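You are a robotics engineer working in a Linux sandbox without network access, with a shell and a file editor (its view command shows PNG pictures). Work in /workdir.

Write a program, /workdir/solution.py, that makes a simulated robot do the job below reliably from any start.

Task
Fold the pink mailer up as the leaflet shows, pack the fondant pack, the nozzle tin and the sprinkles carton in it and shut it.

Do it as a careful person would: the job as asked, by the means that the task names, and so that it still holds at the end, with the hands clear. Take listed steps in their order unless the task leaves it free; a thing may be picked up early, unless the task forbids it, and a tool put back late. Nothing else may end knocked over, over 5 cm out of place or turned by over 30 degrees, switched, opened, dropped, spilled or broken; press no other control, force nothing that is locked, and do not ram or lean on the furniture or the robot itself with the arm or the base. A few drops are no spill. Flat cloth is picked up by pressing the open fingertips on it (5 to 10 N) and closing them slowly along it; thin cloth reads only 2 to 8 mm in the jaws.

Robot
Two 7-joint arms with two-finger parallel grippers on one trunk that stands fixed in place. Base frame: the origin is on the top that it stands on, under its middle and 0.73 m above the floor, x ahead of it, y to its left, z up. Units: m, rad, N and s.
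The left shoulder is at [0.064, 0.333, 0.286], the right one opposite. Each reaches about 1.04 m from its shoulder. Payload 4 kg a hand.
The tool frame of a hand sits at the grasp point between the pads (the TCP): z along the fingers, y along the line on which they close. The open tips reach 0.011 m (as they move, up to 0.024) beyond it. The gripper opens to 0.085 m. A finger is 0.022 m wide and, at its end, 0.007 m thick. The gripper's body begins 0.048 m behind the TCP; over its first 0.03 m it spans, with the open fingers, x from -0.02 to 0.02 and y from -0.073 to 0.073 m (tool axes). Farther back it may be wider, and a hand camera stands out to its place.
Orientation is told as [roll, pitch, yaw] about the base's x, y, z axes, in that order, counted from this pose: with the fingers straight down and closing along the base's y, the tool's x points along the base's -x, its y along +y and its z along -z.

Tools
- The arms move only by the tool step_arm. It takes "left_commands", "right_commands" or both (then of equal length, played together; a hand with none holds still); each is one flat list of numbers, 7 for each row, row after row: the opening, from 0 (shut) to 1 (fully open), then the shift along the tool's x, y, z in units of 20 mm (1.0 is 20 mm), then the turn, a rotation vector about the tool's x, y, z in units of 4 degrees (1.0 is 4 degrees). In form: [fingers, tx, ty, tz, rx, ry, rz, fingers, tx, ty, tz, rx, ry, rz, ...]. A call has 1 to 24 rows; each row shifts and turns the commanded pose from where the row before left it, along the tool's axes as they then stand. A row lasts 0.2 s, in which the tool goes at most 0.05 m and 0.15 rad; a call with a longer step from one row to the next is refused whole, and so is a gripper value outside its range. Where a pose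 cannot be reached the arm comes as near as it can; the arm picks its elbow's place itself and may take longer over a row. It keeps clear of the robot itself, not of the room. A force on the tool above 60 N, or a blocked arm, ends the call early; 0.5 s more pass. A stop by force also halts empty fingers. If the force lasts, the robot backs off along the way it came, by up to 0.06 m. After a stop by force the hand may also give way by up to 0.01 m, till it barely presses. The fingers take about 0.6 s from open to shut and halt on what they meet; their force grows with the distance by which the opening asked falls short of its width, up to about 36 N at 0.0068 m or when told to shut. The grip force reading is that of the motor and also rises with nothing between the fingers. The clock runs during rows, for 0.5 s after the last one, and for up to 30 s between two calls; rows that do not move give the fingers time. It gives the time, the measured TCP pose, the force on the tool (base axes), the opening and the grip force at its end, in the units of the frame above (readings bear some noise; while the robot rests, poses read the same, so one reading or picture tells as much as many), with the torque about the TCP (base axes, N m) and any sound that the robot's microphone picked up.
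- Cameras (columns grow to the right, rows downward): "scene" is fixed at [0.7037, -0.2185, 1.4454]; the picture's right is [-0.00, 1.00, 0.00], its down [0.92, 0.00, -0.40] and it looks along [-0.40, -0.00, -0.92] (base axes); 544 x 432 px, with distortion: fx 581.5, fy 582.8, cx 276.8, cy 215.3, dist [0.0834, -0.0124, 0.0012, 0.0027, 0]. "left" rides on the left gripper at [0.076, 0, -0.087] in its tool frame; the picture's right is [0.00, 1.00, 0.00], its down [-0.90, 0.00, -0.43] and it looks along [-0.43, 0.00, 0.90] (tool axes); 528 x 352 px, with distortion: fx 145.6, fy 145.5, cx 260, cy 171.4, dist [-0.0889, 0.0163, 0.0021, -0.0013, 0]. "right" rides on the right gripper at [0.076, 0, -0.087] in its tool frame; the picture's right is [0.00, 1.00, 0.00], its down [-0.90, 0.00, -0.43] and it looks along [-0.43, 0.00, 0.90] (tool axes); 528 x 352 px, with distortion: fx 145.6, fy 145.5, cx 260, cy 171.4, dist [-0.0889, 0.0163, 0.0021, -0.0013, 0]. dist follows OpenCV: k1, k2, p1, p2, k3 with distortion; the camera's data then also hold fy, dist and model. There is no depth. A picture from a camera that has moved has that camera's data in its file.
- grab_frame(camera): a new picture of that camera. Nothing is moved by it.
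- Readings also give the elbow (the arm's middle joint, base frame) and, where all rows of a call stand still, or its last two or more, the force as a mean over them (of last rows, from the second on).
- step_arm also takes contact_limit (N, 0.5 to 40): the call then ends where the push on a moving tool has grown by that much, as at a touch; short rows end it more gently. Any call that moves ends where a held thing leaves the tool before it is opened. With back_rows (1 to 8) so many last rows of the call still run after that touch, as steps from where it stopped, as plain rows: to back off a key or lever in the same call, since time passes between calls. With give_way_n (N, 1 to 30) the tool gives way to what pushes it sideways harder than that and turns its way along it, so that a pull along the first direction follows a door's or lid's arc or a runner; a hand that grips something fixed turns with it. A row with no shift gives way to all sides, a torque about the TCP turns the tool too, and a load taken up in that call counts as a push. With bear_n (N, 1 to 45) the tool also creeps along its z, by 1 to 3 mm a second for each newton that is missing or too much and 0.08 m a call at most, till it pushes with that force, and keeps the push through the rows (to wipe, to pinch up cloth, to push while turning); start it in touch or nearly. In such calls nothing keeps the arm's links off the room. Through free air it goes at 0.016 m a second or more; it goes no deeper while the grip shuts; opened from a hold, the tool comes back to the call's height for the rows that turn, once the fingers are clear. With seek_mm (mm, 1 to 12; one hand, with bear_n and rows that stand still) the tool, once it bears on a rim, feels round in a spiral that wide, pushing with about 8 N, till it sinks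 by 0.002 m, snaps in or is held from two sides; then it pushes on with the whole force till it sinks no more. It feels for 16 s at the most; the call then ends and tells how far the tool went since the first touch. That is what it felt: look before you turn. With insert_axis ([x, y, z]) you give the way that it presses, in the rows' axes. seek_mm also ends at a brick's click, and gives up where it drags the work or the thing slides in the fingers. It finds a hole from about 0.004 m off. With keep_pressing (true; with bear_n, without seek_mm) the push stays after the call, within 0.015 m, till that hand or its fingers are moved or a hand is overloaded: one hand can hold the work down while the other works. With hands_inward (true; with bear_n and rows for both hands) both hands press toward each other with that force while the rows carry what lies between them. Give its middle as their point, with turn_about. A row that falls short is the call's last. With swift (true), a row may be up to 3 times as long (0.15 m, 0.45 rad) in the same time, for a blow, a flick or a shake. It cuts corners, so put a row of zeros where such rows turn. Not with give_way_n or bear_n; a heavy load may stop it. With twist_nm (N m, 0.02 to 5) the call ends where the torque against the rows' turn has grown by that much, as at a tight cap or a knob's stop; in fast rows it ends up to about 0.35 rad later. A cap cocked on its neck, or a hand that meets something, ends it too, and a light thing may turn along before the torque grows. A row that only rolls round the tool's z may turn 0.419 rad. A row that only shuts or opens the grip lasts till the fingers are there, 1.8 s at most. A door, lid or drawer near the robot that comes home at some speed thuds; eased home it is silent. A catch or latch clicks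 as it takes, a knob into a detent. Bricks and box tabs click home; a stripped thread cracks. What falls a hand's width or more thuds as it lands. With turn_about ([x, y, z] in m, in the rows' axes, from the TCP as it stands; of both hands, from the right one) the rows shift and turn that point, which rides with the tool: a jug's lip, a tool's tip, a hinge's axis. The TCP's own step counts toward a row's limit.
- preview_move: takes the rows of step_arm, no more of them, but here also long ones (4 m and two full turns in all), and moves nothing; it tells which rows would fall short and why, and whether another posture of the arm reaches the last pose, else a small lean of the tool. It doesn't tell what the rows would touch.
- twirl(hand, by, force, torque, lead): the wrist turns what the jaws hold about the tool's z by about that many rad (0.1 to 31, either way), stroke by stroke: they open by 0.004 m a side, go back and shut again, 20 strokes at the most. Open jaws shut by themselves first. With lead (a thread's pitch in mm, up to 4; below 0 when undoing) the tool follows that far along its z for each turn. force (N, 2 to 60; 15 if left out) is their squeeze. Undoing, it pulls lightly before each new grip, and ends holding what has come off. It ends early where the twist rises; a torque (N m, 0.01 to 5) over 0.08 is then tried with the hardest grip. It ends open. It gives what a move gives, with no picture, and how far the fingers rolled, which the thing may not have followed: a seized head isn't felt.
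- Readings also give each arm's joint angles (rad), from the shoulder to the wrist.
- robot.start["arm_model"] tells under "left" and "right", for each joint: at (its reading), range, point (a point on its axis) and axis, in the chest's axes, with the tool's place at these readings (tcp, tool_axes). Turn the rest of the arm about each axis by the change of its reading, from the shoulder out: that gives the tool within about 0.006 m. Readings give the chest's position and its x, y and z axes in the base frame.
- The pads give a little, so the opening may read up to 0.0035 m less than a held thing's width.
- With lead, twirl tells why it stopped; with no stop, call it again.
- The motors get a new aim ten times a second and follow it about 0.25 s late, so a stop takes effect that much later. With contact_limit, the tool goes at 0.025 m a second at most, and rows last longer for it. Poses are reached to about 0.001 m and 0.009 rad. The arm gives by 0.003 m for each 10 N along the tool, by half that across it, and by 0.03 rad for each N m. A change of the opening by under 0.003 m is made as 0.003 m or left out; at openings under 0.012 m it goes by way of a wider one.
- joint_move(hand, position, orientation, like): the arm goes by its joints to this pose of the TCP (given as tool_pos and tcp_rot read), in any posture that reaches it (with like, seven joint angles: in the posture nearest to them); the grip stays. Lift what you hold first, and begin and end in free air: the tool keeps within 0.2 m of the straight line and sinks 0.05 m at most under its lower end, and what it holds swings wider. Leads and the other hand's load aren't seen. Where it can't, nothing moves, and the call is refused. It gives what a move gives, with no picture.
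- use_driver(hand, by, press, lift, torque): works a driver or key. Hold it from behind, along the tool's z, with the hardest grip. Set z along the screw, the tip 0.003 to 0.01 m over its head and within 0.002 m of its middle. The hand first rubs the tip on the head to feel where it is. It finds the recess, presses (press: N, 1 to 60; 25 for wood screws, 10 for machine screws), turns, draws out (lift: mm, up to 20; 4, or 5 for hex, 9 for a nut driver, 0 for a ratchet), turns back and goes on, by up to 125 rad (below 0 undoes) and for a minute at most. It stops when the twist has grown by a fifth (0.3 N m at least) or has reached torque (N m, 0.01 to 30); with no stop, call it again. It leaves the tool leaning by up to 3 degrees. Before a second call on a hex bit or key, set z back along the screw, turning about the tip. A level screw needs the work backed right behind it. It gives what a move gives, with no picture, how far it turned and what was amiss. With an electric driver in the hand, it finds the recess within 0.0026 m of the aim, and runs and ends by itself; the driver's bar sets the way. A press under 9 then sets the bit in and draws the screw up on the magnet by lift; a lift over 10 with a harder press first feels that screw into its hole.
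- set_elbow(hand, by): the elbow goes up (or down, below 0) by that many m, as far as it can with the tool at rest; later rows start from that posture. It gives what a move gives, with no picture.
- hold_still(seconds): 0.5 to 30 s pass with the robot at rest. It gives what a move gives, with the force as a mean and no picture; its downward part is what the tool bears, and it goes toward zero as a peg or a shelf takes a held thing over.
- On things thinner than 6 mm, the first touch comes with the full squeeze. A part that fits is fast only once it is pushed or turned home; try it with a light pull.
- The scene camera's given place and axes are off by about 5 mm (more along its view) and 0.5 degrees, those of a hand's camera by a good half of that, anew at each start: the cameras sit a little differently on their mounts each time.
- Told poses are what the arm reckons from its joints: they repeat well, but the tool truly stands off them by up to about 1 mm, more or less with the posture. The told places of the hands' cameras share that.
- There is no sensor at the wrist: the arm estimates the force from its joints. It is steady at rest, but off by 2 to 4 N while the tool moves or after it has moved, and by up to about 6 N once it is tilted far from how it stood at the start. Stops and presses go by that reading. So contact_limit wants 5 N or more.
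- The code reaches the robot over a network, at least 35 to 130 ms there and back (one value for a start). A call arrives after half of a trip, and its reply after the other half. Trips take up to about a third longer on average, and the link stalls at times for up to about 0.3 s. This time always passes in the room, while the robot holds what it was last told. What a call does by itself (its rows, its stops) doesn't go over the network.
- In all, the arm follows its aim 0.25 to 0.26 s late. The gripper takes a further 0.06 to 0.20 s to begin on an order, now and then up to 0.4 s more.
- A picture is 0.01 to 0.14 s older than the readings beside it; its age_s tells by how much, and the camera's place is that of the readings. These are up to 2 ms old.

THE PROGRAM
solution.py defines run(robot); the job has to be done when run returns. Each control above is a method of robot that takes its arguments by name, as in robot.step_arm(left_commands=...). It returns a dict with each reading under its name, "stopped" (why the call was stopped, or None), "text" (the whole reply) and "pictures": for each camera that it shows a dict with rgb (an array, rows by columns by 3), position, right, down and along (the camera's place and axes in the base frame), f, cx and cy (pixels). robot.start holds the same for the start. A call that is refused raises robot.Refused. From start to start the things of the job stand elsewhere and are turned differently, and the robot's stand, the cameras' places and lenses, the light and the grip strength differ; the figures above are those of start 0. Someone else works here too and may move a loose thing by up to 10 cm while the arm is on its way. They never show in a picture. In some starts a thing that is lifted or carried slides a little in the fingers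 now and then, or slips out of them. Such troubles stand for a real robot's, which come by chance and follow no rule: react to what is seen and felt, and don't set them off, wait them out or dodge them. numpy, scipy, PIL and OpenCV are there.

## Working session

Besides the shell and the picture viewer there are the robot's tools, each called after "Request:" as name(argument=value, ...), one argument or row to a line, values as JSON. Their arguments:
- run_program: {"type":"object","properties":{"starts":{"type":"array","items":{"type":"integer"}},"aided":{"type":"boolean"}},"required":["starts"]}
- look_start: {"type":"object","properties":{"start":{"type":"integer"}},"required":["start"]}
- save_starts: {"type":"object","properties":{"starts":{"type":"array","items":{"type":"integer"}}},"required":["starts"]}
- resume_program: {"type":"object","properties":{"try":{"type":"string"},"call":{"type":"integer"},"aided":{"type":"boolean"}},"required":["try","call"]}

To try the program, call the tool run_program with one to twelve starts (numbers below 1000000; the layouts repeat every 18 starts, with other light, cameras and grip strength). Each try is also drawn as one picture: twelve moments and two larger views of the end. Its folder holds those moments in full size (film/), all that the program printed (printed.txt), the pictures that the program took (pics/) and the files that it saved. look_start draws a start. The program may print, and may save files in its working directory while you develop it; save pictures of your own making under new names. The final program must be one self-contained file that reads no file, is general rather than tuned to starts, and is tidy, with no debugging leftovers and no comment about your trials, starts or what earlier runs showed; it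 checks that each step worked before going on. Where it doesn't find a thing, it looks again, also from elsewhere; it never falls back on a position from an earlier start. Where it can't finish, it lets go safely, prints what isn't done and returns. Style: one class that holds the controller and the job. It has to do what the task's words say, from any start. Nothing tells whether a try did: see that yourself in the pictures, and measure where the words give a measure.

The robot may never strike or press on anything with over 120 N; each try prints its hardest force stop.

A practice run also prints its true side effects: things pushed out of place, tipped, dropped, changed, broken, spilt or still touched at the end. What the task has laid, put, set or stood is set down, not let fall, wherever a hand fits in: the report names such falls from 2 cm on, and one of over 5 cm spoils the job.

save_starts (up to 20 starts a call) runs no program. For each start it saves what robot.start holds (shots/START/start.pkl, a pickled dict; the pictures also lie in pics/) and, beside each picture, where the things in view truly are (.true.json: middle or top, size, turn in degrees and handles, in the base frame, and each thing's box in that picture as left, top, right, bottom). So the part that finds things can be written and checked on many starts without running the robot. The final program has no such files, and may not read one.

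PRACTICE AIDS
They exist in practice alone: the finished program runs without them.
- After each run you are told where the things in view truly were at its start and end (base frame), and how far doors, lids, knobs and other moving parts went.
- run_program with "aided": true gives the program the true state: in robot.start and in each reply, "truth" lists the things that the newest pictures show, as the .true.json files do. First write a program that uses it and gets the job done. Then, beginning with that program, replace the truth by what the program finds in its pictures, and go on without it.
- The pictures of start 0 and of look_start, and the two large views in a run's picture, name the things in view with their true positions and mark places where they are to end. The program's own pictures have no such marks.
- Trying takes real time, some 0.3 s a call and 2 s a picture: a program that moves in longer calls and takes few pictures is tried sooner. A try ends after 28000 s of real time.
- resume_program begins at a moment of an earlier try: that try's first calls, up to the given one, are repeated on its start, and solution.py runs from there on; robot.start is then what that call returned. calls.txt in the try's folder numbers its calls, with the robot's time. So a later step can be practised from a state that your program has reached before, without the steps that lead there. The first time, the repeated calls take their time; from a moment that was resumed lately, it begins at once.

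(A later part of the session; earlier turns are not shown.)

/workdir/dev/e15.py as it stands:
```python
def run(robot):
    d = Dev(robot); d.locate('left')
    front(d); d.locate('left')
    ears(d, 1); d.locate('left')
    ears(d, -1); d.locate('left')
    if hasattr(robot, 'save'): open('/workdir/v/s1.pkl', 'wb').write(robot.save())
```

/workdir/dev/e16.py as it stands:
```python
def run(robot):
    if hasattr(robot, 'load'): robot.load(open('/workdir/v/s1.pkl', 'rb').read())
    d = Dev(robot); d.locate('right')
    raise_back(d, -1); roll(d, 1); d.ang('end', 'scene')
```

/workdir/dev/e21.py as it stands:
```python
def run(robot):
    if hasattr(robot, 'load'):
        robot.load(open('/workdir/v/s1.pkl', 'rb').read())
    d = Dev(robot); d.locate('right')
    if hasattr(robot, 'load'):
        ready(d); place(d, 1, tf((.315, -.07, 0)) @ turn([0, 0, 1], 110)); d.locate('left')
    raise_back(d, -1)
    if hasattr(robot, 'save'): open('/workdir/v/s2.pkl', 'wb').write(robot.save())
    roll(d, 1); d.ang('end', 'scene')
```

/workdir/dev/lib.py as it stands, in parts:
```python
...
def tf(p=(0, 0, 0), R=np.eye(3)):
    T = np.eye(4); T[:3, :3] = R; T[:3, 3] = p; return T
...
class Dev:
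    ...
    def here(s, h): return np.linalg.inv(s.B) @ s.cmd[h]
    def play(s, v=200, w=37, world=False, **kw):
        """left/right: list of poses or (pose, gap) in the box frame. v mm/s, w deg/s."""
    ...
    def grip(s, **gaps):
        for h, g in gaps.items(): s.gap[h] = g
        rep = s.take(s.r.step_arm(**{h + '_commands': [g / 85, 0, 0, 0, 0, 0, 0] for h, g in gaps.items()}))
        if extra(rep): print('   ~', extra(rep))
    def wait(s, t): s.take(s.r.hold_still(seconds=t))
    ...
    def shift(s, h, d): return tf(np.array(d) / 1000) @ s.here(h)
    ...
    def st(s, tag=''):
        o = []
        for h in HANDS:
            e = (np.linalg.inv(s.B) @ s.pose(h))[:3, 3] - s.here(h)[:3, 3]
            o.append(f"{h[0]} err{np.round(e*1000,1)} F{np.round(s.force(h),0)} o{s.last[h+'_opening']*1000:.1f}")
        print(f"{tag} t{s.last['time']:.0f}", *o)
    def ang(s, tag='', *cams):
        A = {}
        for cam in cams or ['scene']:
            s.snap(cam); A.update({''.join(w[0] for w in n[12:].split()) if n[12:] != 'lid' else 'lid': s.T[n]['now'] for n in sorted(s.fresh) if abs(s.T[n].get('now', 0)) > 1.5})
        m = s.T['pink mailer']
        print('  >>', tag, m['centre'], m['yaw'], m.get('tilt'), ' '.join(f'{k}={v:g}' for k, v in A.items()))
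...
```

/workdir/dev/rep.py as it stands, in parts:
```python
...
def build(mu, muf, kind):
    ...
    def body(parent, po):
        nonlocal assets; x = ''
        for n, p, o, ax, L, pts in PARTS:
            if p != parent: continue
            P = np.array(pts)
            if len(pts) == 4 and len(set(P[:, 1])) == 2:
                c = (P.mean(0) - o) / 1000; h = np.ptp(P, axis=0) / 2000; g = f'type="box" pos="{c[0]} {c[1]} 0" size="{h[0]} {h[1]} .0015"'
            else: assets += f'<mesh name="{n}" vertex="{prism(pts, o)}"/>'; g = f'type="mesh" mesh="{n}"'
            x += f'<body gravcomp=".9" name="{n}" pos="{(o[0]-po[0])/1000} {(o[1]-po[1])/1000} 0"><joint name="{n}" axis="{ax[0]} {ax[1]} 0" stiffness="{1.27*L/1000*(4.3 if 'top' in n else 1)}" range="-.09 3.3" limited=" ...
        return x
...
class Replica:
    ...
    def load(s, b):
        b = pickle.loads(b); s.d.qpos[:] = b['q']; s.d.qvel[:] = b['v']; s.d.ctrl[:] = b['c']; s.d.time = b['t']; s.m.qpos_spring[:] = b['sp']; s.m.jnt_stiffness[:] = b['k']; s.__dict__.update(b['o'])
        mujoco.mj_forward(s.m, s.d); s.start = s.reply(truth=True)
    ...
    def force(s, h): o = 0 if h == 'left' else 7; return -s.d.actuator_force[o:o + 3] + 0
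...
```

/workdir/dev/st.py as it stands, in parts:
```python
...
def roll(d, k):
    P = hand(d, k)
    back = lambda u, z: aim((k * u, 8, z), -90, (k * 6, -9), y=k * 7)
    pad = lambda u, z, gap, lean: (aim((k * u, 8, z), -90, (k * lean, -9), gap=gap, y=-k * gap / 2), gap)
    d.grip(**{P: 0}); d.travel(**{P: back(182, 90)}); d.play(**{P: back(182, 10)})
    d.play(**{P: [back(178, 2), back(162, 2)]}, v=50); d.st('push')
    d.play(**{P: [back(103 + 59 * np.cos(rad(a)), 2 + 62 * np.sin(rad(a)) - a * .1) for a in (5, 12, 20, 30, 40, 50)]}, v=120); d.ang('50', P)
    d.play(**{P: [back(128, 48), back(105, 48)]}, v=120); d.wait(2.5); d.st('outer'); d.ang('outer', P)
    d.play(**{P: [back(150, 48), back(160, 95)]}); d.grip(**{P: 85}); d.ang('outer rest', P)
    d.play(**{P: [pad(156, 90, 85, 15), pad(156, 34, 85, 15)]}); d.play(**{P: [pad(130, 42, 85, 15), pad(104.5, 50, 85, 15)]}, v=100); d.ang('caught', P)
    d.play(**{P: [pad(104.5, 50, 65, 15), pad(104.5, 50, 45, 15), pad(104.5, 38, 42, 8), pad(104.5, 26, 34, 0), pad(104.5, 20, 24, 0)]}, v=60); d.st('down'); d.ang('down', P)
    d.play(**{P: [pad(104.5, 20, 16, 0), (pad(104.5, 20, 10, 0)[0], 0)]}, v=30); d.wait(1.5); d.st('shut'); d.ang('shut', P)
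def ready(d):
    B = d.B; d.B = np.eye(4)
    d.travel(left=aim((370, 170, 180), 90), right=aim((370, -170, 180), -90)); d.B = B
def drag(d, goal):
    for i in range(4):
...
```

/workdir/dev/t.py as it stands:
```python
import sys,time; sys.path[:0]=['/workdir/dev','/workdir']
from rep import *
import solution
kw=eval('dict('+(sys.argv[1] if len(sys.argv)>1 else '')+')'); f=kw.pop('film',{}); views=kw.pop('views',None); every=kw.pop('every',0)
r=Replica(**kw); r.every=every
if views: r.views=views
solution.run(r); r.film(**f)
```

View /workdir/v/r.png

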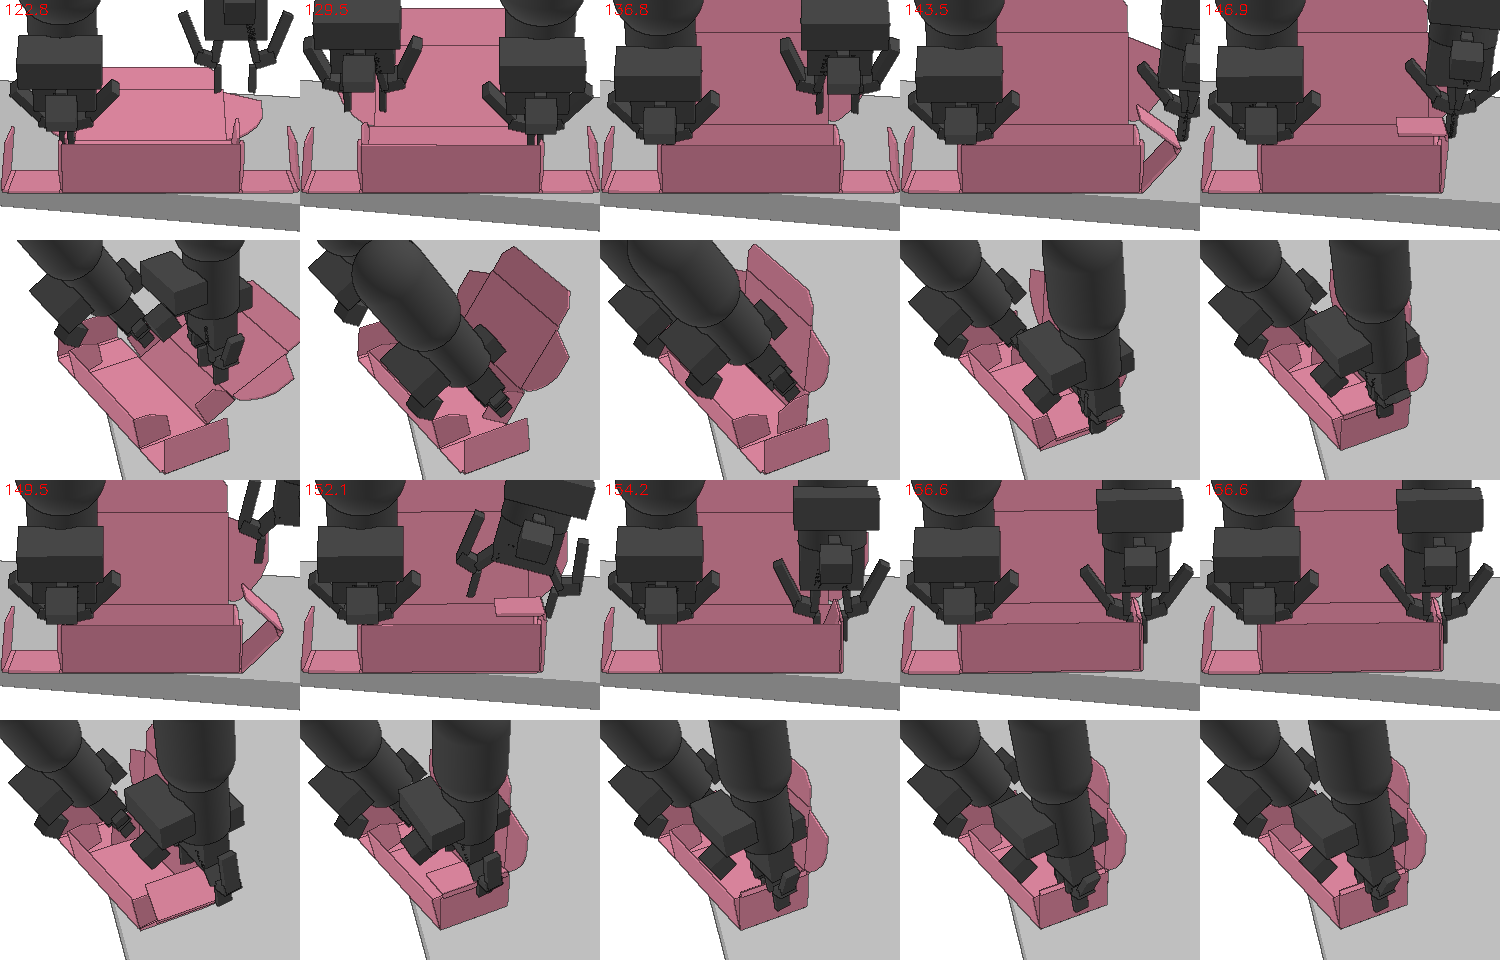

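```bash
cd /workdir && cut -c1-220 runs/021_start8/printed.txt | head -70; python3 - <<'E'
import json
t=json.load(open('/workdir/shots/8/pics/000_scene.true.json'))
t=t if isinstance(t,list) else t.get('things',t)
for x in t:
    if any(k in x['name'] for k in ('right','tuck','lid','goal')) or x['name']=='pink mailer': print({k:v for k,v in x.items() if k!='box'})
E
```

```text
  box [0.303, -0.001, 0.002] 90.0 tilt 0 fresh
push t165 l err[-1.2 -1.3  9.5] F[ 1.  0. 25.] o71.1 r err[-6.5  0.5  0.9] F[-16.  -5.   4.] o0.0
  >> 44 [0.303, -0.001, 0.002] 90.0 0 fw=71.1 lfe=85.6 liw=30.1 lwt=10.9 rbe=86.9 rfe=85.5
inner t173 l err[-1.2 -1.3  9.5] F[ 1.  0. 25.] o71.1 r err[ 0.5 -0.3  0.8] F[ 1. -1.  4.] o0.0
  >> inner top [0.303, -0.001, 0.002] 90.0 0 fw=71.1 lbe=86.1 lfe=85.6 liw=154.2 lwt=23.8 rbe=86.9 rfe=85.5
  >> inner rest [0.303, -0.001, 0.002] 90.0 0 fw=71.1 lbe=86.1 lfe=85.6 liw=89 lwt=10.4 rbe=86.9 rfe=85.5
   ~ ['stopped in row 3 (left hand): the held thing left the tool; the commanded pose is now the measured one']
push t190 l err[7.2 0.4 0.7] F[12. -3.  4.] o0.0 r err[ 1.1 -0.6  9. ] F[-4.  2. 25.] o71.1
  >> 44 [0.303, -0.001, 0.002] 90.0 0 fw=71.1 lbe=86.1 lfe=85.6 rfe=85.5 riw=31.2 rwt=10.8
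inner t198 l err[-1.3 -0.2  1. ] F[-4.  0.  4.] o0.0 r err[ 1.  -0.3  9.1] F[-4.  2. 24.] o70.7
  >> inner top [0.303, -0.001, 0.002] 90.0 0 fw=71.1 lbe=86.1 lfe=85.6 rbe=86.9 rfe=85.5 riw=154.2 rwt=23.8
  >> inner rest [0.303, -0.001, 0.002] 90.0 0 fw=71.1 lbe=86.1 lfe=85.6 rbe=86.9 rfe=85.5 riw=88.7 rwt=10.1
   ~ ['stopped in row 2 (right hand): the held thing left the tool; the commanded pose is now the measured one']
  box [0.303, -0.001, 0.002] 90.0 tilt 0 fresh
stroke t212 l err[ 0.3  0.  -0.2] F[-2. -1.  1.] o34.0 r err[ 0.2 -0.4  0.7] F[-1.  1.  1.] o3.1
  >> stroke [0.311, 0.0, 0.004] 91.0 2 bw=10 lbe=89.7 lfe=85.5 liw=88.7 lwt=10.3 rbe=86.7 riw=88.6
stroke t220 l err[0.4 0.  1.6] F[-2.  1.  1.] o2.7 r err[-0.3  0.2  0.1] F[-1. -0.  0.] o34.0
  >> stroke [0.325, -0.001, 0.003] 90.0 3 bw=14.8 lbe=86 lfe=85.4 liw=88.7 rbe=89.8 rfe=85.4 riw=88.5 rwt=10.1
stroke t227 l err[ 0.1  0.  -0.1] F[-2. -1. -1.] o34.0 r err[-0.2 -0.   8.1] F[-3. -0. 21.] o2.7
  >> stroke [0.325, -0.001, 0.002] 90.0 0 bw=44.5 lbe=90.2 lfe=85.4 liw=88.6 lwt=10.2 rbe=86.9 rfe=85.3 riw=88.5
push t233 l err[4.5 0.8 0.8] F[ 8. -2.  4.] o0.0 r err[-0.1  0.5  7.9] F[-3.  0. 21.] o2.7
  >> 50 [0.326, -0.001, 0.002] 90.0 0 lbe=90.2 lfe=85.4 liw=88.6 lwt=10.2 rbe=95.6 rfe=85.3 riw=98.3 row=45.5 rwt=15
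outer t239 l err[-1.3  0.3 13.8] F[ 1.  6. 37.] o0.0 r err[-0.2  0.4  7.7] F[-3.  0. 21.] o2.7
  >> outer [0.326, -0.001, 0.002] 90.0 0 lbe=90.3 lfe=85.4 liw=88.6 lwt=10.2 rbe=127.3 rfe=88.8 riw=92.1 row=88.1 rwt=14.3
  >> outer rest [0.326, -0.001, 0.002] 90.0 0 bw=42.9 lbe=90.3 lfe=85.4 liw=88.6 lwt=10.2 rbe=86.9 riw=89.6 row=47.1 rwt=9.6
  >> caught [0.326, -0.001, 0.002] 90.0 1 bw=42.8 lbe=90.8 lfe=85.4 liw=88.6 lwt=10.2 rbe=104.8 rfe=89.1 riw=77.9 row=88.8 rwt=8.3
down t248 l err[-1.  -0.7  7.1] F[-2.  0. 15.] o59.2 r err[0.1 1.3 7.4] F[-3.  1. 20.] o2.7
  >> down [0.326, -0.001, 0.002] 90.0 0 lbe=90.3 lfe=85.4 liw=88.6 lwt=10.2 rbe=89 rfe=85.6 riw=87.6 row=78.5
shut t251 l err[-2.  -0.8  7.1] F[-4. -0. 15.] o57.5 r err[0.2 1.1 7.3] F[-2.  0. 20.] o2.7
  >> shut [0.326, -0.001, 0.002] 90.0 0 lbe=90.3 lfe=85.4 liw=88.6 lwt=10.2 rbe=84.3 rfe=85.6 riw=89.2 row=73.7
  >> one side [0.326, -0.001, 0.002] 90.0 0 bw=42.1 lbe=86.1 lfe=85.4 liw=88.6 rbe=84.8 rfe=85.6 riw=89.9 row=73.2
push t260 l err[ 0.3 -0.2  5.6] F[-1. -1. 10.] o59.2 r err[-3.8  1.   0.9] F[-8. -0.  4.] o0.0
  >> 50 [0.326, 0.006, 0.002] 90.0 0 bw=41.4 lbe=86 lfe=85.4 liw=94.1 low=42.7 lwt=13.3 rbe=91.6 rfe=85.5 riw=90.1 row=77.2
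outer t266 l err[2.9 0.7 4.6] F[ 3. -0. 10.] o59.2 r err[-4.9  0.4  7.1] F[-13.   0.  21.] o0.0
  >> outer [0.326, 0.023, 0.002] 90.0 0 bw=15.4 lbe=86.1 lfe=96.6 liw=98.3 low=60 lwt=14.1 rbe=90 rfe=90 riw=82.3 row=90.4 rwt=-4.2
  >> outer rest [0.326, 0.022, 0.002] 90.0 0 bw=15.4 fw=71.1 lbe=86.1 liw=89.5 low=30.1 lwt=10.5 rbe=89.8 rfe=89.8 riw=82.5 row=90.3 rwt=-4.3
  >> caught [0.326, 0.023, 0.002] 90.0 0 bw=15.5 lbe=86 lfe=117.3 liw=102.9 low=52 lwt=16 rbe=90.1 rfe=90.4 riw=82.6 row=90.5 rwt=-4.3
   ~ ['stopped in row 7 (right hand): the force on the tool passed its limit at 68 N (the readings are from after the stop); the commanded pose is now the measured one']
down t274 l err[3.8 1.  4.2] F[-1.  0. -2.] o58.8 r err[0. 0. 0.] F[-4.  2.  6.] o25.8
  >> down [0.326, 0.016, 0.002] 90.0 0 bw=15.6 lbe=85.9 lfe=101.4 liw=107.8 low=42.4 lwt=13.3 rbe=87 rfe=87.3 riw=85.2 row=83.3
shut t279 l err[9.2 1.3 3.9] F[ 8. -0. -1.] o59.2 r err[-5.5 -1.2 15.8] F[-17.   4.  45.] o11.9
  >> shut [0.326, 0.031, 0.002] 91.0 0 bw=20.3 lbe=47.3 lfe=85.7 liw=128.4 rbe=92 rfe=98.1 riw=83.3 row=92.3 rwt=-5.6
  >> free [0.346, 0.018, 0.051] 91.0 24 bw=17 lbe=68.3 lfe=85.3 liw=88.7 low=17.2 rbe=87.2 rfe=85.9 riw=90.8 row=54
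{'name': 'pink mailer', 'centre': [0.166, -0.06, 0.002], 'size': [0.206, 0.113, 0.003], 'yaw': 81.0, 'tilt': 0, 'foot_top_z': [0.0, 0.003]}
{'name': 'pink mailer right front ear', 'centre': [0.269, 0.049, 0.002], 'handles': [[0.269, 0.069, 0.002]], 'moves': 'turns', 'axis': [0.99, -0.16, 0.0], 'pivot': [0.267, 0.025, 0.002], 'now': -0.0, 'shut_open': [90.0, 0.0]}
{'name': 'pink mailer right inner wall', 'centre': [0.198, 0.134, 0.002], 'handles': [[0.202, 0.155, 0.002]], 'moves': 'turns', 'axis': [0.99, -0.16, 0.0], 'pivot': [0.193, 0.106, 0.002], 'now': 0.0, 'shut_open': [90.0, 0.0]}
{'name': 'pink mailer right wall top', 'centre': [0.193, 0.103, 0.002], 'moves': 'turns', 'axis': [0.99, -0.16, 0.0], 'pivot': [0.192, 0.099, 0.002], 'now': 0.0, 'shut_open': [90.0, 0.0]}
{'name': 'pink mailer right outer wall', 'centre': [0.188, 0.071, 0.002], 'moves': 'turns', 'axis': [0.99, -0.16, 0.0], 'pivot': [0.183, 0.042, 0.002], 'now': -0.0, 'shut_open': [90.0, 0.0]}
{'name': 'pink mailer right back ear', 'centre': [0.103, 0.077, 0.002], 'handles': [[0.11, 0.096, 0.002]], 'moves': 'turns', 'axis': [0.99, -0.16, 0.0], 'pivot': [0.097, 0.053, 0.002], 'now': 0.0, 'shut_open': [90.0, 0.0]}
```

```bash
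cd /workdir && sed -i "s/(4.3 if 'top' in n else 1)/(2.9 if 'top' in n else 1)/" dev/rep.py && cat dev/lib.py dev/st.py dev/e15.py > solution.py && python3 dev/t.py "pose=(.305,0,90)" | grep rest | tail -1
python3 - <<'E'
s=open('/workdir/dev/st.py').read()
s=s.replace("pad(104.5, 50, 85, 15)]}, v=100)","pad(104.5, 53, 85, 15)]}, v=100)").replace("[pad(104.5, 50, 65, 15), pad(104.5, 50, 45, 15),","[pad(104.5, 53, 65, 15), pad(104.5, 53, 45, 15),")
s=s.replace("d.st('shut'); d.ang('shut', P)\n","""d.st('shut'); d.ang('shut', P)
    for i in range(5):
        d.play(**{P: d.shift(P, (0, 0, -3))}); d.wait(1); d.st('seat'); d.ang('seat', P)
        if d.force(P)[2] > 38 or d.T['pink mailer ' + ('right' if k > 0 else 'left') + ' wall top']['now'] > 80: break
""")
open('/workdir/dev/st.py','w').write(s)
E
cat >> dev/e21.py <<'E'
    d.grip(right=34, left=34); d.play(right=d.here('right') @ tf((0, 0, -.07)), left=d.here('left') @ tf((0, 0, -.07))); d.wait(2); d.ang('one side', 'right', 'left')
E
cat dev/lib.py dev/st.py dev/e21.py > solution.py; time python3 dev/t.py "pose=(.305,0,90),views=[(-90,10,.35),(-30,35,.45)],film=dict(cols=5,most=10)" 2>&1 | cut -c1-260 | tail -28
```

```text
  >> inner rest [0.3042, 0.0002, 0.0015] 90.0 0.0 fw=76.2 lbe=86.8 lfe=84.1 liw=81.1 lwt=16.8 rbe=87.1 rfe=84.1 riw=79.8 rwt=16.7
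      contacts: L back ear/R pad1 31, L back ear/R pad-1 14, L pad-1/R wall top 2, L pad-1/R outer wall 4 
  >> caught [0.3151, -0.0718, 0.0021] 109.2 0.3 bw=87.4 fw=78 lbe=91.1 lfe=82.6 liw=78.4 llw=-1.6 lwt=16.9 rbe=89.6 rfe=89 riw=78.8 row=86.6 rwt=17.1
down t154 l err[-0.9  0.   0.8] F[-2.  0.  2.] o24.4 r err[-0.5  0.3  1.7] F[-1.  1.  5.] o2.8
      contacts: L back ear/R pad1 12, L back ear/R pad-1 22, L pad-1/R outer wall 12, L pad1/R inner wall 4 
  >> down [0.3154, -0.0715, 0.0015] 108.9 0.0 bw=87.4 fw=78.1 lbe=91.3 lfe=82.9 liw=78.8 llw=-1.7 lwt=17.2 rbe=90 rfe=89.9 riw=126.1 row=89.9 rwt=34.5 tf=1.6
shut t157 l err[ 0.3  0.1 -0.4] F[ 1.  0. -2.] o8.0 r err[-0.4 -0.1  1.5] F[-1. -0.  5.] o2.6
      contacts: L back ear/R pad1 31, L back ear/R pad-1 22, L pad-1/R outer wall 110, L pad1/R inner wall 133 
  >> shut [0.3134, -0.0707, 0.0019] 110.0 0.2 bw=87.5 fw=80.5 lbe=90.1 lfe=82.9 liw=78.7 lwt=17 rbe=90 rfe=90 riw=132.1 row=90.4 rwt=47.6
seat t158 l err[ 0.2  0.  -0. ] F[ 0.  0. -0.] o7.8 r err[-0.4 -0.1  1.4] F[-1. -0.  5.] o2.7
      contacts: L back ear/R pad1 20, L back ear/R pad-1 27, L pad-1/R outer wall 64, L pad1/R inner wall 88 
  >> seat [0.3133, -0.071, 0.0015] 110.1 0.0 bw=87.7 fw=82 lbe=90.1 lfe=83.3 liw=79 lwt=17.1 rbe=89.6 rfe=89.7 riw=134.4 row=90.2 rwt=45.1
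seat t160 l err[ 0.5 -0.   1. ] F[ 1. -0.  3.] o7.9 r err[-0.5 -0.   1.3] F[-1. -0.  4.] o2.7
      contacts: L back ear/R pad1 14, L back ear/R pad-1 17, L pad-1/R outer wall 40, L pad1/R inner wall 48 
  >> seat [0.3132, -0.071, 0.0015] 110.1 0.0 bw=87.7 fw=82.5 lbe=90 lfe=83 liw=78.9 lwt=17 rbe=90 rfe=90.1 riw=134.1 row=90.4 rwt=45.3 tf=1.7
seat t162 l err[ 0.2 -0.   1.3] F[ 0. -0.  4.] o8.4 r err[-0.3 -0.   1.2] F[-1. -0.  4.] o2.8
      contacts: L back ear/R pad1 19, L back ear/R pad-1 13, L pad-1/R outer wall 34, L pad1/R inner wall 45 
  >> seat [0.3132, -0.0709, 0.0015] 110.1 0.0 bw=87.8 fw=83.4 lbe=90.1 lfe=83.1 liw=78.9 lwt=17.1 rbe=90 rfe=90 riw=129.7 row=90.3 rwt=49.9 tf=1.9
seat t163 l err[ 0.3 -0.1  1.9] F[ 1. -0.  6.] o8.1 r err[-0.4  0.   1.1] F[-1.  0.  4.] o2.7
      contacts: L back ear/R pad1 16, L back ear/R pad-1 21, L pad-1/R outer wall 54, L pad1/R inner wall 76 
  >> seat [0.3132, -0.0709, 0.0015] 110.1 0.0 bw=87.8 fw=83.8 lbe=90.1 lfe=83 liw=78.6 lwt=17 rbe=89.3 rfe=89.9 riw=131.4 row=90.3 rwt=48.3 tf=2
seat t165 l err[ 0.2 -0.1  2.5] F[ 0. -0.  8.] o8.2 r err[-0.5 -0.   1. ] F[-1. -0.  3.] o2.8
      contacts: L back ear/R pad1 18, L back ear/R pad-1 17, L pad-1/R outer wall 46, L pad1/R inner wall 77 
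  >> seat [0.3133, -0.071, 0.0015] 110.1 0.0 bw=87.9 fw=84.2 lbe=90.2 lfe=82.8 liw=78.5 lwt=16.9 rbe=90.2 rfe=90.2 riw=130.2 row=90.3 rwt=49.5 tf=2.1
      contacts:  
  >> end [0.3133, -0.071, 0.0015] 110.1 0.0 bw=87.9 fw=84.2 lbe=90.2 lfe=82.8 liw=78.5 lwt=16.9 rbe=90.2 rfe=90.2 riw=130.2 row=90.3 rwt=49.5 tf=2.1
      contacts: L back ear/R pad1 5, L back ear/R pad-1 5, L pad-1/R outer wall 18, L pad1/R inner wall 36 ['right wrist x 0.48', 'right wrist x 0.50', 'right wrist x 0.52']
      contacts:  
  >> one side [0.3197, -0.0545, 0.0673] 110.2 2.7 bw=70.9 fw=80 lbe=87.4 lfe=82.9 liw=78.8 lwt=17.1 lid=-2.8 rbe=89.6 rfe=89.8 riw=114.3 row=89 rwt=34.9
real	0m17.757s
user	0m17.882s
sys	0m0.058s
```

Request:
resume_program(
  try="022_start8",
  call=151,
  aided=true,
)

```text
start 8: the program crashed; ended at 218 s after 0 calls; force stops 0; side effects: none; picture: runs/023_start8/film.png
truly, at the start (base frame, m): pink mailer middle [0.166, -0.06, 0.002], turned 81.0 degrees; fondant pack middle [0.187, -0.383, 0.012], turned 0.0 degrees; pink mailer inside top [0.162, -0.059, 0.003], turned 81.0 degrees; nozzle tin middle [0.157, 0.322, 0.011], turned 93.0 degrees; sprinkles carton middle [0.091, 0.226, 0.013], turned 119.0 degrees; pink mailer right front ear middle [0.269, 0.049, 0.002], turned to -0.0 degrees (shut 90.0, open 0.0); pink mailer left front ear middle [0.228, -0.197, 0.002], turned to -0.0 degrees (shut 90.0, open 0.0); pink mailer right inner wall middle [0.198, 0.134, 0.002], turned to 0.0 degrees (shut 90.0, open 0.0); pink mailer right wall top middle [0.193, 0.103, 0.002], turned to 0.0 degrees (shut 90.0, open 0.0); pink mailer front wall middle [0.25, -0.074, 0.002], turned to 0.0 degrees (shut 90.0, open 0.0); pink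 mailer right outer wall middle [0.188, 0.071, 0.002], turned to -0.0 degrees (shut 90.0, open 0.0); pink mailer left outer wall middle [0.144, -0.191, 0.002], turned to -0.0 degrees (shut 90.0, open 0.0); pink mailer left wall top middle [0.139, -0.222, 0.002], turned to 0.0 degrees (shut 90.0, open 0.0); pink mailer left inner wall middle [0.134, -0.254, 0.002], turned to 0.0 degrees (shut 90.0, open 0.0); pink mailer right back ear middle [0.103, 0.077, 0.002], turned to 0.0 degrees (shut 90.0, open 0.0)
truly, at the end (base frame, m): pink mailer middle [0.315, -0.07, 0.002], turned 110.0 degrees; fondant pack middle [0.187, -0.383, 0.012], turned 0.0 degrees; pink mailer inside top [0.311, -0.071, 0.003], turned 110.0 degrees; nozzle tin middle [0.157, 0.322, 0.011], turned 93.0 degrees; sprinkles carton middle [0.091, 0.226, 0.013], turned 119.0 degrees; pink mailer front wall middle [0.374, -0.049, 0.03], turned to 78.5 degrees (shut 90.0, open 0.0); pink mailer right front ear middle [0.316, 0.039, 0.034], turned to 85.4 degrees (shut 90.0, open 0.0); pink mailer left inner wall middle [0.371, -0.224, 0.031], turned to 88.7 degrees (shut 90.0, open 0.0); pink mailer left front ear middle [0.385, -0.153, 0.034], turned to 85.6 degrees (shut 90.0, open 0.0); pink mailer right outer wall middle [0.27, 0.055, 0.002], turned to 0.2 degrees (shut 90.0, open 0.0); pink mailer right inner wall middle [0.259, 0.084, 0.031], turned to 88.5 degrees (shut 90.0, open 0.0); pink mailer left wall top middle [0.371, -0.225, 0.002], turned to 10.3 degrees (shut 90.0, open 0.0); pink mailer left outer wall middle [0.36, -0.194, 0.002], turned to 0.0 degrees (shut 90.0, open 0.0); pink mailer right wall top middle [0.259, 0.085, 0.002], turned to 10.1 degrees (shut 90.0, open 0.0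); pink mailer right back ear middle [0.201, -0.004, 0.026], turned to 86.7 degrees (shut 90.0, open 0.0); pink mailer left back ear middle [0.271, -0.194, 0.026], turned to 85.9 degrees (shut 90.0, open 0.0)
truly, parts that move: pink mailer right front ear turns from 90 (shut) to 0 (open) degrees: -0 at the start, -0 to 85.5 on the way, 85.4 at the end; pink mailer left front ear turns from 90 (shut) to 0 (open) degrees: -0 at the start, -0 to 85.6 on the way, 85.6 at the end; pink mailer right inner wall turns from 90 (shut) to 0 (open) degrees: 0 at the start, 0 to 88.7 on the way, 88.5 at the end; pink mailer right wall top turns from 90 (shut) to 0 (open) degrees: 0 at the start, 0 to 10.1 on the way, 10.1 at the end; pink mailer front wall turns from 90 (shut) to 0 (open) degrees: 0 at the start, 0 to 90.1 on the way, 78.5 at the end; pink mailer right outer wall turns from 90 (shut) to 0 (open) degrees: -0 at the start, -0 to 0.2 on the way, 0.2 at the end; pink mailer left outer wall turns from 90 (shut) to 0 (open) degrees: -0 at the start, -0 to 0.1 on the way, 0 at the end; pink mailer left wall top turns from 90 (shut) to 0 (open) degrees: 0 at the start, 0 to 10.3 on the way, 10.3 at the end
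Traceback (most recent call last):
  File "solution.py", line 231, in run
    robot.load(open('/workdir/v/s1.pkl', 'rb').read())
    ~~~~~~~~~~^^^^^^^^^^^^^^^^^^^^^^^^^^^^^^^^^^^^^^^^
TypeError: Robot.__getattr__.<locals>.call() takes 0 positional arguments but 1 was given
```

```bash
cd /workdir && sed -i "s/hasattr(robot, '[a-z]*')/type(robot).__name__ == 'Replica'/" dev/e15.py dev/e16.py dev/e21.py && cat dev/lib.py dev/st.py dev/e21.py > solution.py
```

```text
(no output)
```

Request:
resume_program(
  try="022_start8",
  call=151,
  aided=true,
)

```text
start 8: the program ran to its end; ended at 286 s after 60 calls; force stops 0; side effects: kit box right inner is still touched; picture: runs/024_start8/film.png
truly, at the start (base frame, m): pink mailer middle [0.166, -0.06, 0.002], turned 81.0 degrees; fondant pack middle [0.187, -0.383, 0.012], turned 0.0 degrees; pink mailer inside top [0.162, -0.059, 0.003], turned 81.0 degrees; nozzle tin middle [0.157, 0.322, 0.011], turned 93.0 degrees; sprinkles carton middle [0.091, 0.226, 0.013], turned 119.0 degrees; pink mailer right front ear middle [0.269, 0.049, 0.002], turned to -0.0 degrees (shut 90.0, open 0.0); pink mailer left front ear middle [0.228, -0.197, 0.002], turned to -0.0 degrees (shut 90.0, open 0.0); pink mailer right inner wall middle [0.198, 0.134, 0.002], turned to 0.0 degrees (shut 90.0, open 0.0); pink mailer right wall top middle [0.193, 0.103, 0.002], turned to 0.0 degrees (shut 90.0, open 0.0); pink mailer front wall middle [0.25, -0.074, 0.002], turned to 0.0 degrees (shut 90.0, open 0.0); pink mailer right outer wall middle [0.188, 0.071, 0.002], turned to -0.0 degrees (shut 90.0, open 0.0); pink mailer left outer wall middle [0.144, -0.191, 0.002], turned to -0.0 degrees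 (shut 90.0, open 0.0); pink mailer left wall top middle [0.139, -0.222, 0.002], turned to 0.0 degrees (shut 90.0, open 0.0); pink mailer left inner wall middle [0.134, -0.254, 0.002], turned to 0.0 degrees (shut 90.0, open 0.0); pink mailer right back ear middle [0.103, 0.077, 0.002], turned to 0.0 degrees (shut 90.0, open 0.0)
truly, at the end (base frame, m): pink mailer middle [0.329, -0.055, 0.002], turned 110.0 degrees; fondant pack middle [0.187, -0.383, 0.012], turned 0.0 degrees; pink mailer inside top [0.325, -0.057, 0.003], turned 110.0 degrees; nozzle tin middle [0.157, 0.322, 0.011], turned 93.0 degrees; sprinkles carton middle [0.091, 0.226, 0.013], turned 119.0 degrees; pink mailer right inner wall middle [0.296, 0.034, 0.067], turned to 73.7 degrees (shut 90.0, open 0.0); pink mailer right wall top middle [0.287, 0.06, 0.059], turned to 27.1 degrees (shut 90.0, open 0.0); pink mailer right outer wall middle [0.29, 0.051, 0.029], turned to 69.5 degrees (shut 90.0, open 0.0); pink mailer right back ear middle [0.244, 0.026, 0.038], turned to 76.8 degrees (shut 90.0, open 0.0); pink mailer left back ear middle [0.316, -0.168, 0.038], turned to 85.8 degrees (shut 90.0, open 0.0); pink mailer left front ear middle [0.399, -0.138, 0.034], turned to 85.2 degrees (shut 90.0, open 0.0); pink mailer right front ear middle [0.329, 0.053, 0.034], turned to 85.6 degrees (shut 90.0, open 0.0); pink mailer left inner wall middle [0.384, -0.209, 0.032], turned to 88.3 degrees (shut 90.0, open 0.0); pink mailer left outer wall middle [0.374, -0.18, 0.002], turned to 0.7 degrees (shut 90.0, open 0.0); pink mailer right lid wing middle [0.178, 0.01, 0.097], turned to 0.3 degrees (shut 90.0, open 0.0); pink mailer left wall top middle [0.385, -0.21, 0.003], turned to 10.2 degrees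 (shut 90.0, open 0.0)
truly, parts that move: pink mailer right front ear turns from 90 (shut) to 0 (open) degrees: -0 at the start, -0 to 90 on the way, 85.6 at the end; pink mailer left front ear turns from 90 (shut) to 0 (open) degrees: -0 at the start, -0 to 85.6 on the way, 85.2 at the end; pink mailer right inner wall turns from 90 (shut) to 0 (open) degrees: 0 at the start, 0 to 124.6 on the way, 73.7 at the end; pink mailer right wall top turns from 90 (shut) to 0 (open) degrees: 0 at the start, 0 to 61.1 on the way, 27.1 at the end; pink mailer front wall turns from 90 (shut) to 0 (open) degrees: 0 at the start, 0 to 78.5 on the way, 78.5 at the end; pink mailer right outer wall turns from 90 (shut) to 0 (open) degrees: -0 at the start, -0 to 90.5 on the way, 69.5 at the end; pink mailer left outer wall turns from 90 (shut) to 0 (open) degrees: -0 at the start, -0 to 1.1 on the way, 0.7 at the end; pink mailer left wall top turns from 90 (shut) to 0 (open) degrees: 0 at the start, 0 to 10.3 on the way, 10.2 at the end
-0.069, 0.002] 110.0 0 lbe=89.9 lfe=85.5 liw=88.6 lwt=10.3 rbe=86.9 rfe=85.4 riw=88.4
push t247 l err[5.4 0.4 0.8] F[9. 0. 5.] o0.0 r err[-2.1  0.7  2.5] F[-5.  0.  6.] o3.1
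  >> 50 [0.318, -0.072, 0.002] 110.0 0 lbe=90.7 lfe=85.5 liw=88.6 lwt=10.3 rbe=86.9 rfe=85.3 riw=103.2 row=43.5 rwt=15.7
outer t254 l err[-2.8 -0.3 13.5] F[ 4.  3. 33.] o0.0 r err[-4.5  1.4  2.5] F[-10.   3.   5.] o3.1
  >> outer [0.318, -0.075, 0.002] 109.0 0 lbe=91.7 lfe=85.5 liw=88.6 lwt=10.3 rbe=88.7 rfe=88 riw=97.5 row=84.7 rwt=14.8
  >> outer rest [0.321, -0.071, 0.002] 108.0 0 bw=85.2 lbe=92.2 lfe=85.5 liw=88.6 lwt=10.3 riw=89.5 row=45.1 rwt=9.8
  >> caught [0.321, -0.071, 0.003] 108.0 1 lbe=92.5 lfe=85.5 liw=88.6 lwt=10.3 rbe=88.9 rfe=88.3 riw=89.3 row=85.9 rwt=9.8
down t262 l err[-4.5 -0.8  7.9] F[-4.  1. 19.] o28.6 r err[-1.   0.6  2.3] F[-3.  1.  5.] o2.7
  >> down [0.322, -0.072, 0.002] 108.0 0 lbe=92.7 lfe=85.5 liw=88.6 lwt=10.3 rbe=89.7 rfe=89.6 riw=123.8 row=90.1 rwt=26.3
shut t266 l err[-2.9 -0.3  1.9] F[-6. -1.  4.] o17.3 r err[ 1.3 -1.3  2.4] F[ 1. -2.  6.] o3.1
  >> shut [0.321, -0.068, 0.002] 108.0 0 lbe=91.3 lfe=85.5 liw=88.6 lwt=10.3 rbe=89.9 rfe=89.8 riw=123.7 row=90.4 rwt=44.4
seat t269 l err[1.  0.5 3.1] F[-1.  1.  7.] o9.5 r err[ 1.2 -1.4  2.4] F[ 1. -2.  5.] o3.1
  >> seat [0.321, -0.068, 0.002] 109.0 0 lbe=91.1 lfe=85.5 liw=88.6 lwt=10.3 rbe=89.9 rfe=90 riw=122.6 row=90.5 rwt=56.7
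seat t272 l err[1.  0.5 5.9] F[ 1.  1. 15.] o9.2 r err[ 1.1 -1.3  2.4] F[ 1. -2.  5.] o3.1
  >> seat [0.321, -0.068, 0.002] 109.0 0 lbe=91.1 lfe=85.5 liw=88.6 lwt=10.3 rbe=89.9 rfe=90 riw=121.1 row=90.5 rwt=58.3
seat t274 l err[1.  0.5 8.8] F[ 1.  2. 22.] o9.2 r err[ 1.  -1.3  2.4] F[ 1. -2.  5.] o3.1
  >> seat [0.321, -0.068, 0.002] 109.0 0 lbe=91.1 lfe=85.5 liw=88.6 lwt=10.3 rbe=89.9 rfe=90 riw=120.2 row=90.4 rwt=59.3
seat t277 l err[ 0.9  0.5 11.7] F[ 3.  2. 29.] o9.2 r err[ 0.9 -1.3  2.4] F[ 1. -2.  5.] o3.1
  >> seat [0.321, -0.068, 0.002] 109.0 0 lbe=91.1 lfe=85.5 liw=88.6 lwt=10.3 rbe=89.9 rfe=90 riw=119.5 row=90.4 rwt=60.1
seat t280 l err[ 0.6  0.5 14. ] F[ 4.  3. 35.] o9.2 r err[ 0.8 -1.3  2.4] F[ 1. -2.  5.] o3.1
  >> seat [0.321, -0.068, 0.002] 109.0 0 lbe=91.2 lfe=85.5 liw=88.6 lwt=10.3 rbe=89.9 rfe=90 riw=118.6 row=90.4 rwt=61
  >> end [0.321, -0.068, 0.002] 109.0 0 lbe=91.2 lfe=85.5 liw=88.6 lwt=10.3 rbe=89.9 rfe=90 riw=118.5 row=90.4 rwt=61.1
  >> one side [0.329, -0.055, 0.002] 110.0 0 lbe=85.8 lfe=85.2 liw=88.3 lwt=10.2 rbe=76.8 rfe=85.6 riw=73.7 row=69.5 rwt=27.1
```

```bash
cd /workdir && head -12 runs/024_start8/printed.txt | cut -c1-200; ls runs/024_start8/pics | grep png | tr '\n' ' '; tail -62 runs/024_start8/calls.txt | tr '\n' ';'
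```

```text
  box [0.315, -0.07, 0.002] 109.9 tilt 0 fresh
stroke t227 l err[ 0.3 -0.1 -0.7] F[-2.  0. -1.] o34.0 r err[0.1 0.2 1.5] F[-1.  1.  4.] o2.7
  >> stroke [0.316, -0.069, 0.002] 110.0 0 bw=27.2 lbe=89.9 lfe=85.5 liw=88.7 lwt=10.3 rbe=86.6 rfe=85.4 riw=88.5
stroke t234 l err[ 0.2 -0.5  0.5] F[-2.  1.  2.] o3.1 r err[-0.   0.3  0.2] F[-1.  1.  0.] o34.0
  >> stroke [0.317, -0.069, 0.002] 110.0 0 bw=56 lbe=86.1 lfe=85.5 liw=88.7 rbe=89.9 rfe=85.4 riw=88.4 rwt=10.1
stroke t242 l err[ 0.2 -0.4 -0.5] F[-2.  1. -0.] o34.0 r err[-0.1 -0.2  2.4] F[-2.  0.  6.] o2.7
  >> stroke [0.317, -0.069, 0.002] 110.0 0 lbe=89.9 lfe=85.5 liw=88.6 lwt=10.3 rbe=86.9 rfe=85.4 riw=88.4
push t247 l err[5.4 0.4 0.8] F[9. 0. 5.] o0.0 r err[-2.1  0.7  2.5] F[-5.  0.  6.] o3.1
  >> 50 [0.318, -0.072, 0.002] 110.0 0 lbe=90.7 lfe=85.5 liw=88.6 lwt=10.3 rbe=86.9 rfe=85.3 riw=103.2 row=43.5 rwt=15.7
outer t254 l err[-2.8 -0.3 13.5] F[ 4.  3. 33.] o0.0 r err[-4.5  1.4  2.5] F[-10.   3.   5.] o3.1
  >> outer [0.318, -0.075, 0.002] 109.0 0 lbe=91.7 lfe=85.5 liw=88.6 lwt=10.3 rbe=88.7 rfe=88 riw=97.5 row=84.7 rwt=14.8
  >> outer rest [0.321, -0.071, 0.002] 108.0 0 bw=85.2 lbe=92.2 lfe=85.5 liw=88.6 lwt=10.3 riw=89.5 row=45.1 rwt=9.8
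187_left.png 188_right.png 194_left.png 201_right.png 208_left.png 214_left.png 217_left.png 221_left.png 224_left.png 226_left.png 229_left.png 233_left.png 236_left.png 239_left.png 242_left.png 245_left.png 246_scene.png 250_right.png 251_left.png 150 217.4 s step_arm;151 217.5 s grab_frame;152 217.7 s grab_frame;153 218.9 s step_arm;154 222.0 s step_arm;155 223.2 s step_arm;156 224.5 s step_arm;157 226.7 s step_arm;158 226.9 s grab_frame;159 228.3 s step_arm;160 229.5 s step_arm;161 230.6 s step_arm;162 231.8 s step_arm;163 234.0 s step_arm;164 234.2 s grab_frame;165 236.0 s step_arm;166 237.3 s step_arm;167 238.5 s step_arm;168 239.6 s step_arm;169 241.8 s step_arm;170 242.0 s grab_frame;171 243.2 s step_arm;172 245.1 s step_arm;173 246.1 s step_arm;174 247.4 s step_arm;175 249.2 s step_arm;176 249.4 s grab_frame;177 250.4 s step_arm;178 253.6 s hold_still;179 253.7 s grab_frame;180 255.2 s step_arm;181 256.6 s step_arm;182 256.8 s grab_frame;183 258.2 s step_arm;184 259.7 s step_arm;185 259.8 s grab_frame;186 262.3 s step_arm;187 262.4 s grab_frame;188 263.5 s step_arm;189 265.7 s hold_still;190 265.8 s grab_frame;191 267.2 s step_arm;192 268.8 s hold_still;193 269.0 s grab_frame;194 269.9 s step_arm;195 271.5 s hold_still;196 271.6 s grab_frame;197 272.5 s step_arm;198 274.2 s hold_still;199 274.3 s grab_frame;200 275.2 s step_arm;201 276.8 s hold_still;202 277.0 s grab_frame;203 277.8 s step_arm;204 279.5 s hold_still;205 279.6 s grab_frame;206 279.8 s grab_frame;207 281.6 s step_arm;208 282.6 s step_arm;209 285.3 s hold_still;210 285.4 s grab_frame;211 285.5 s grab_frame;
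```

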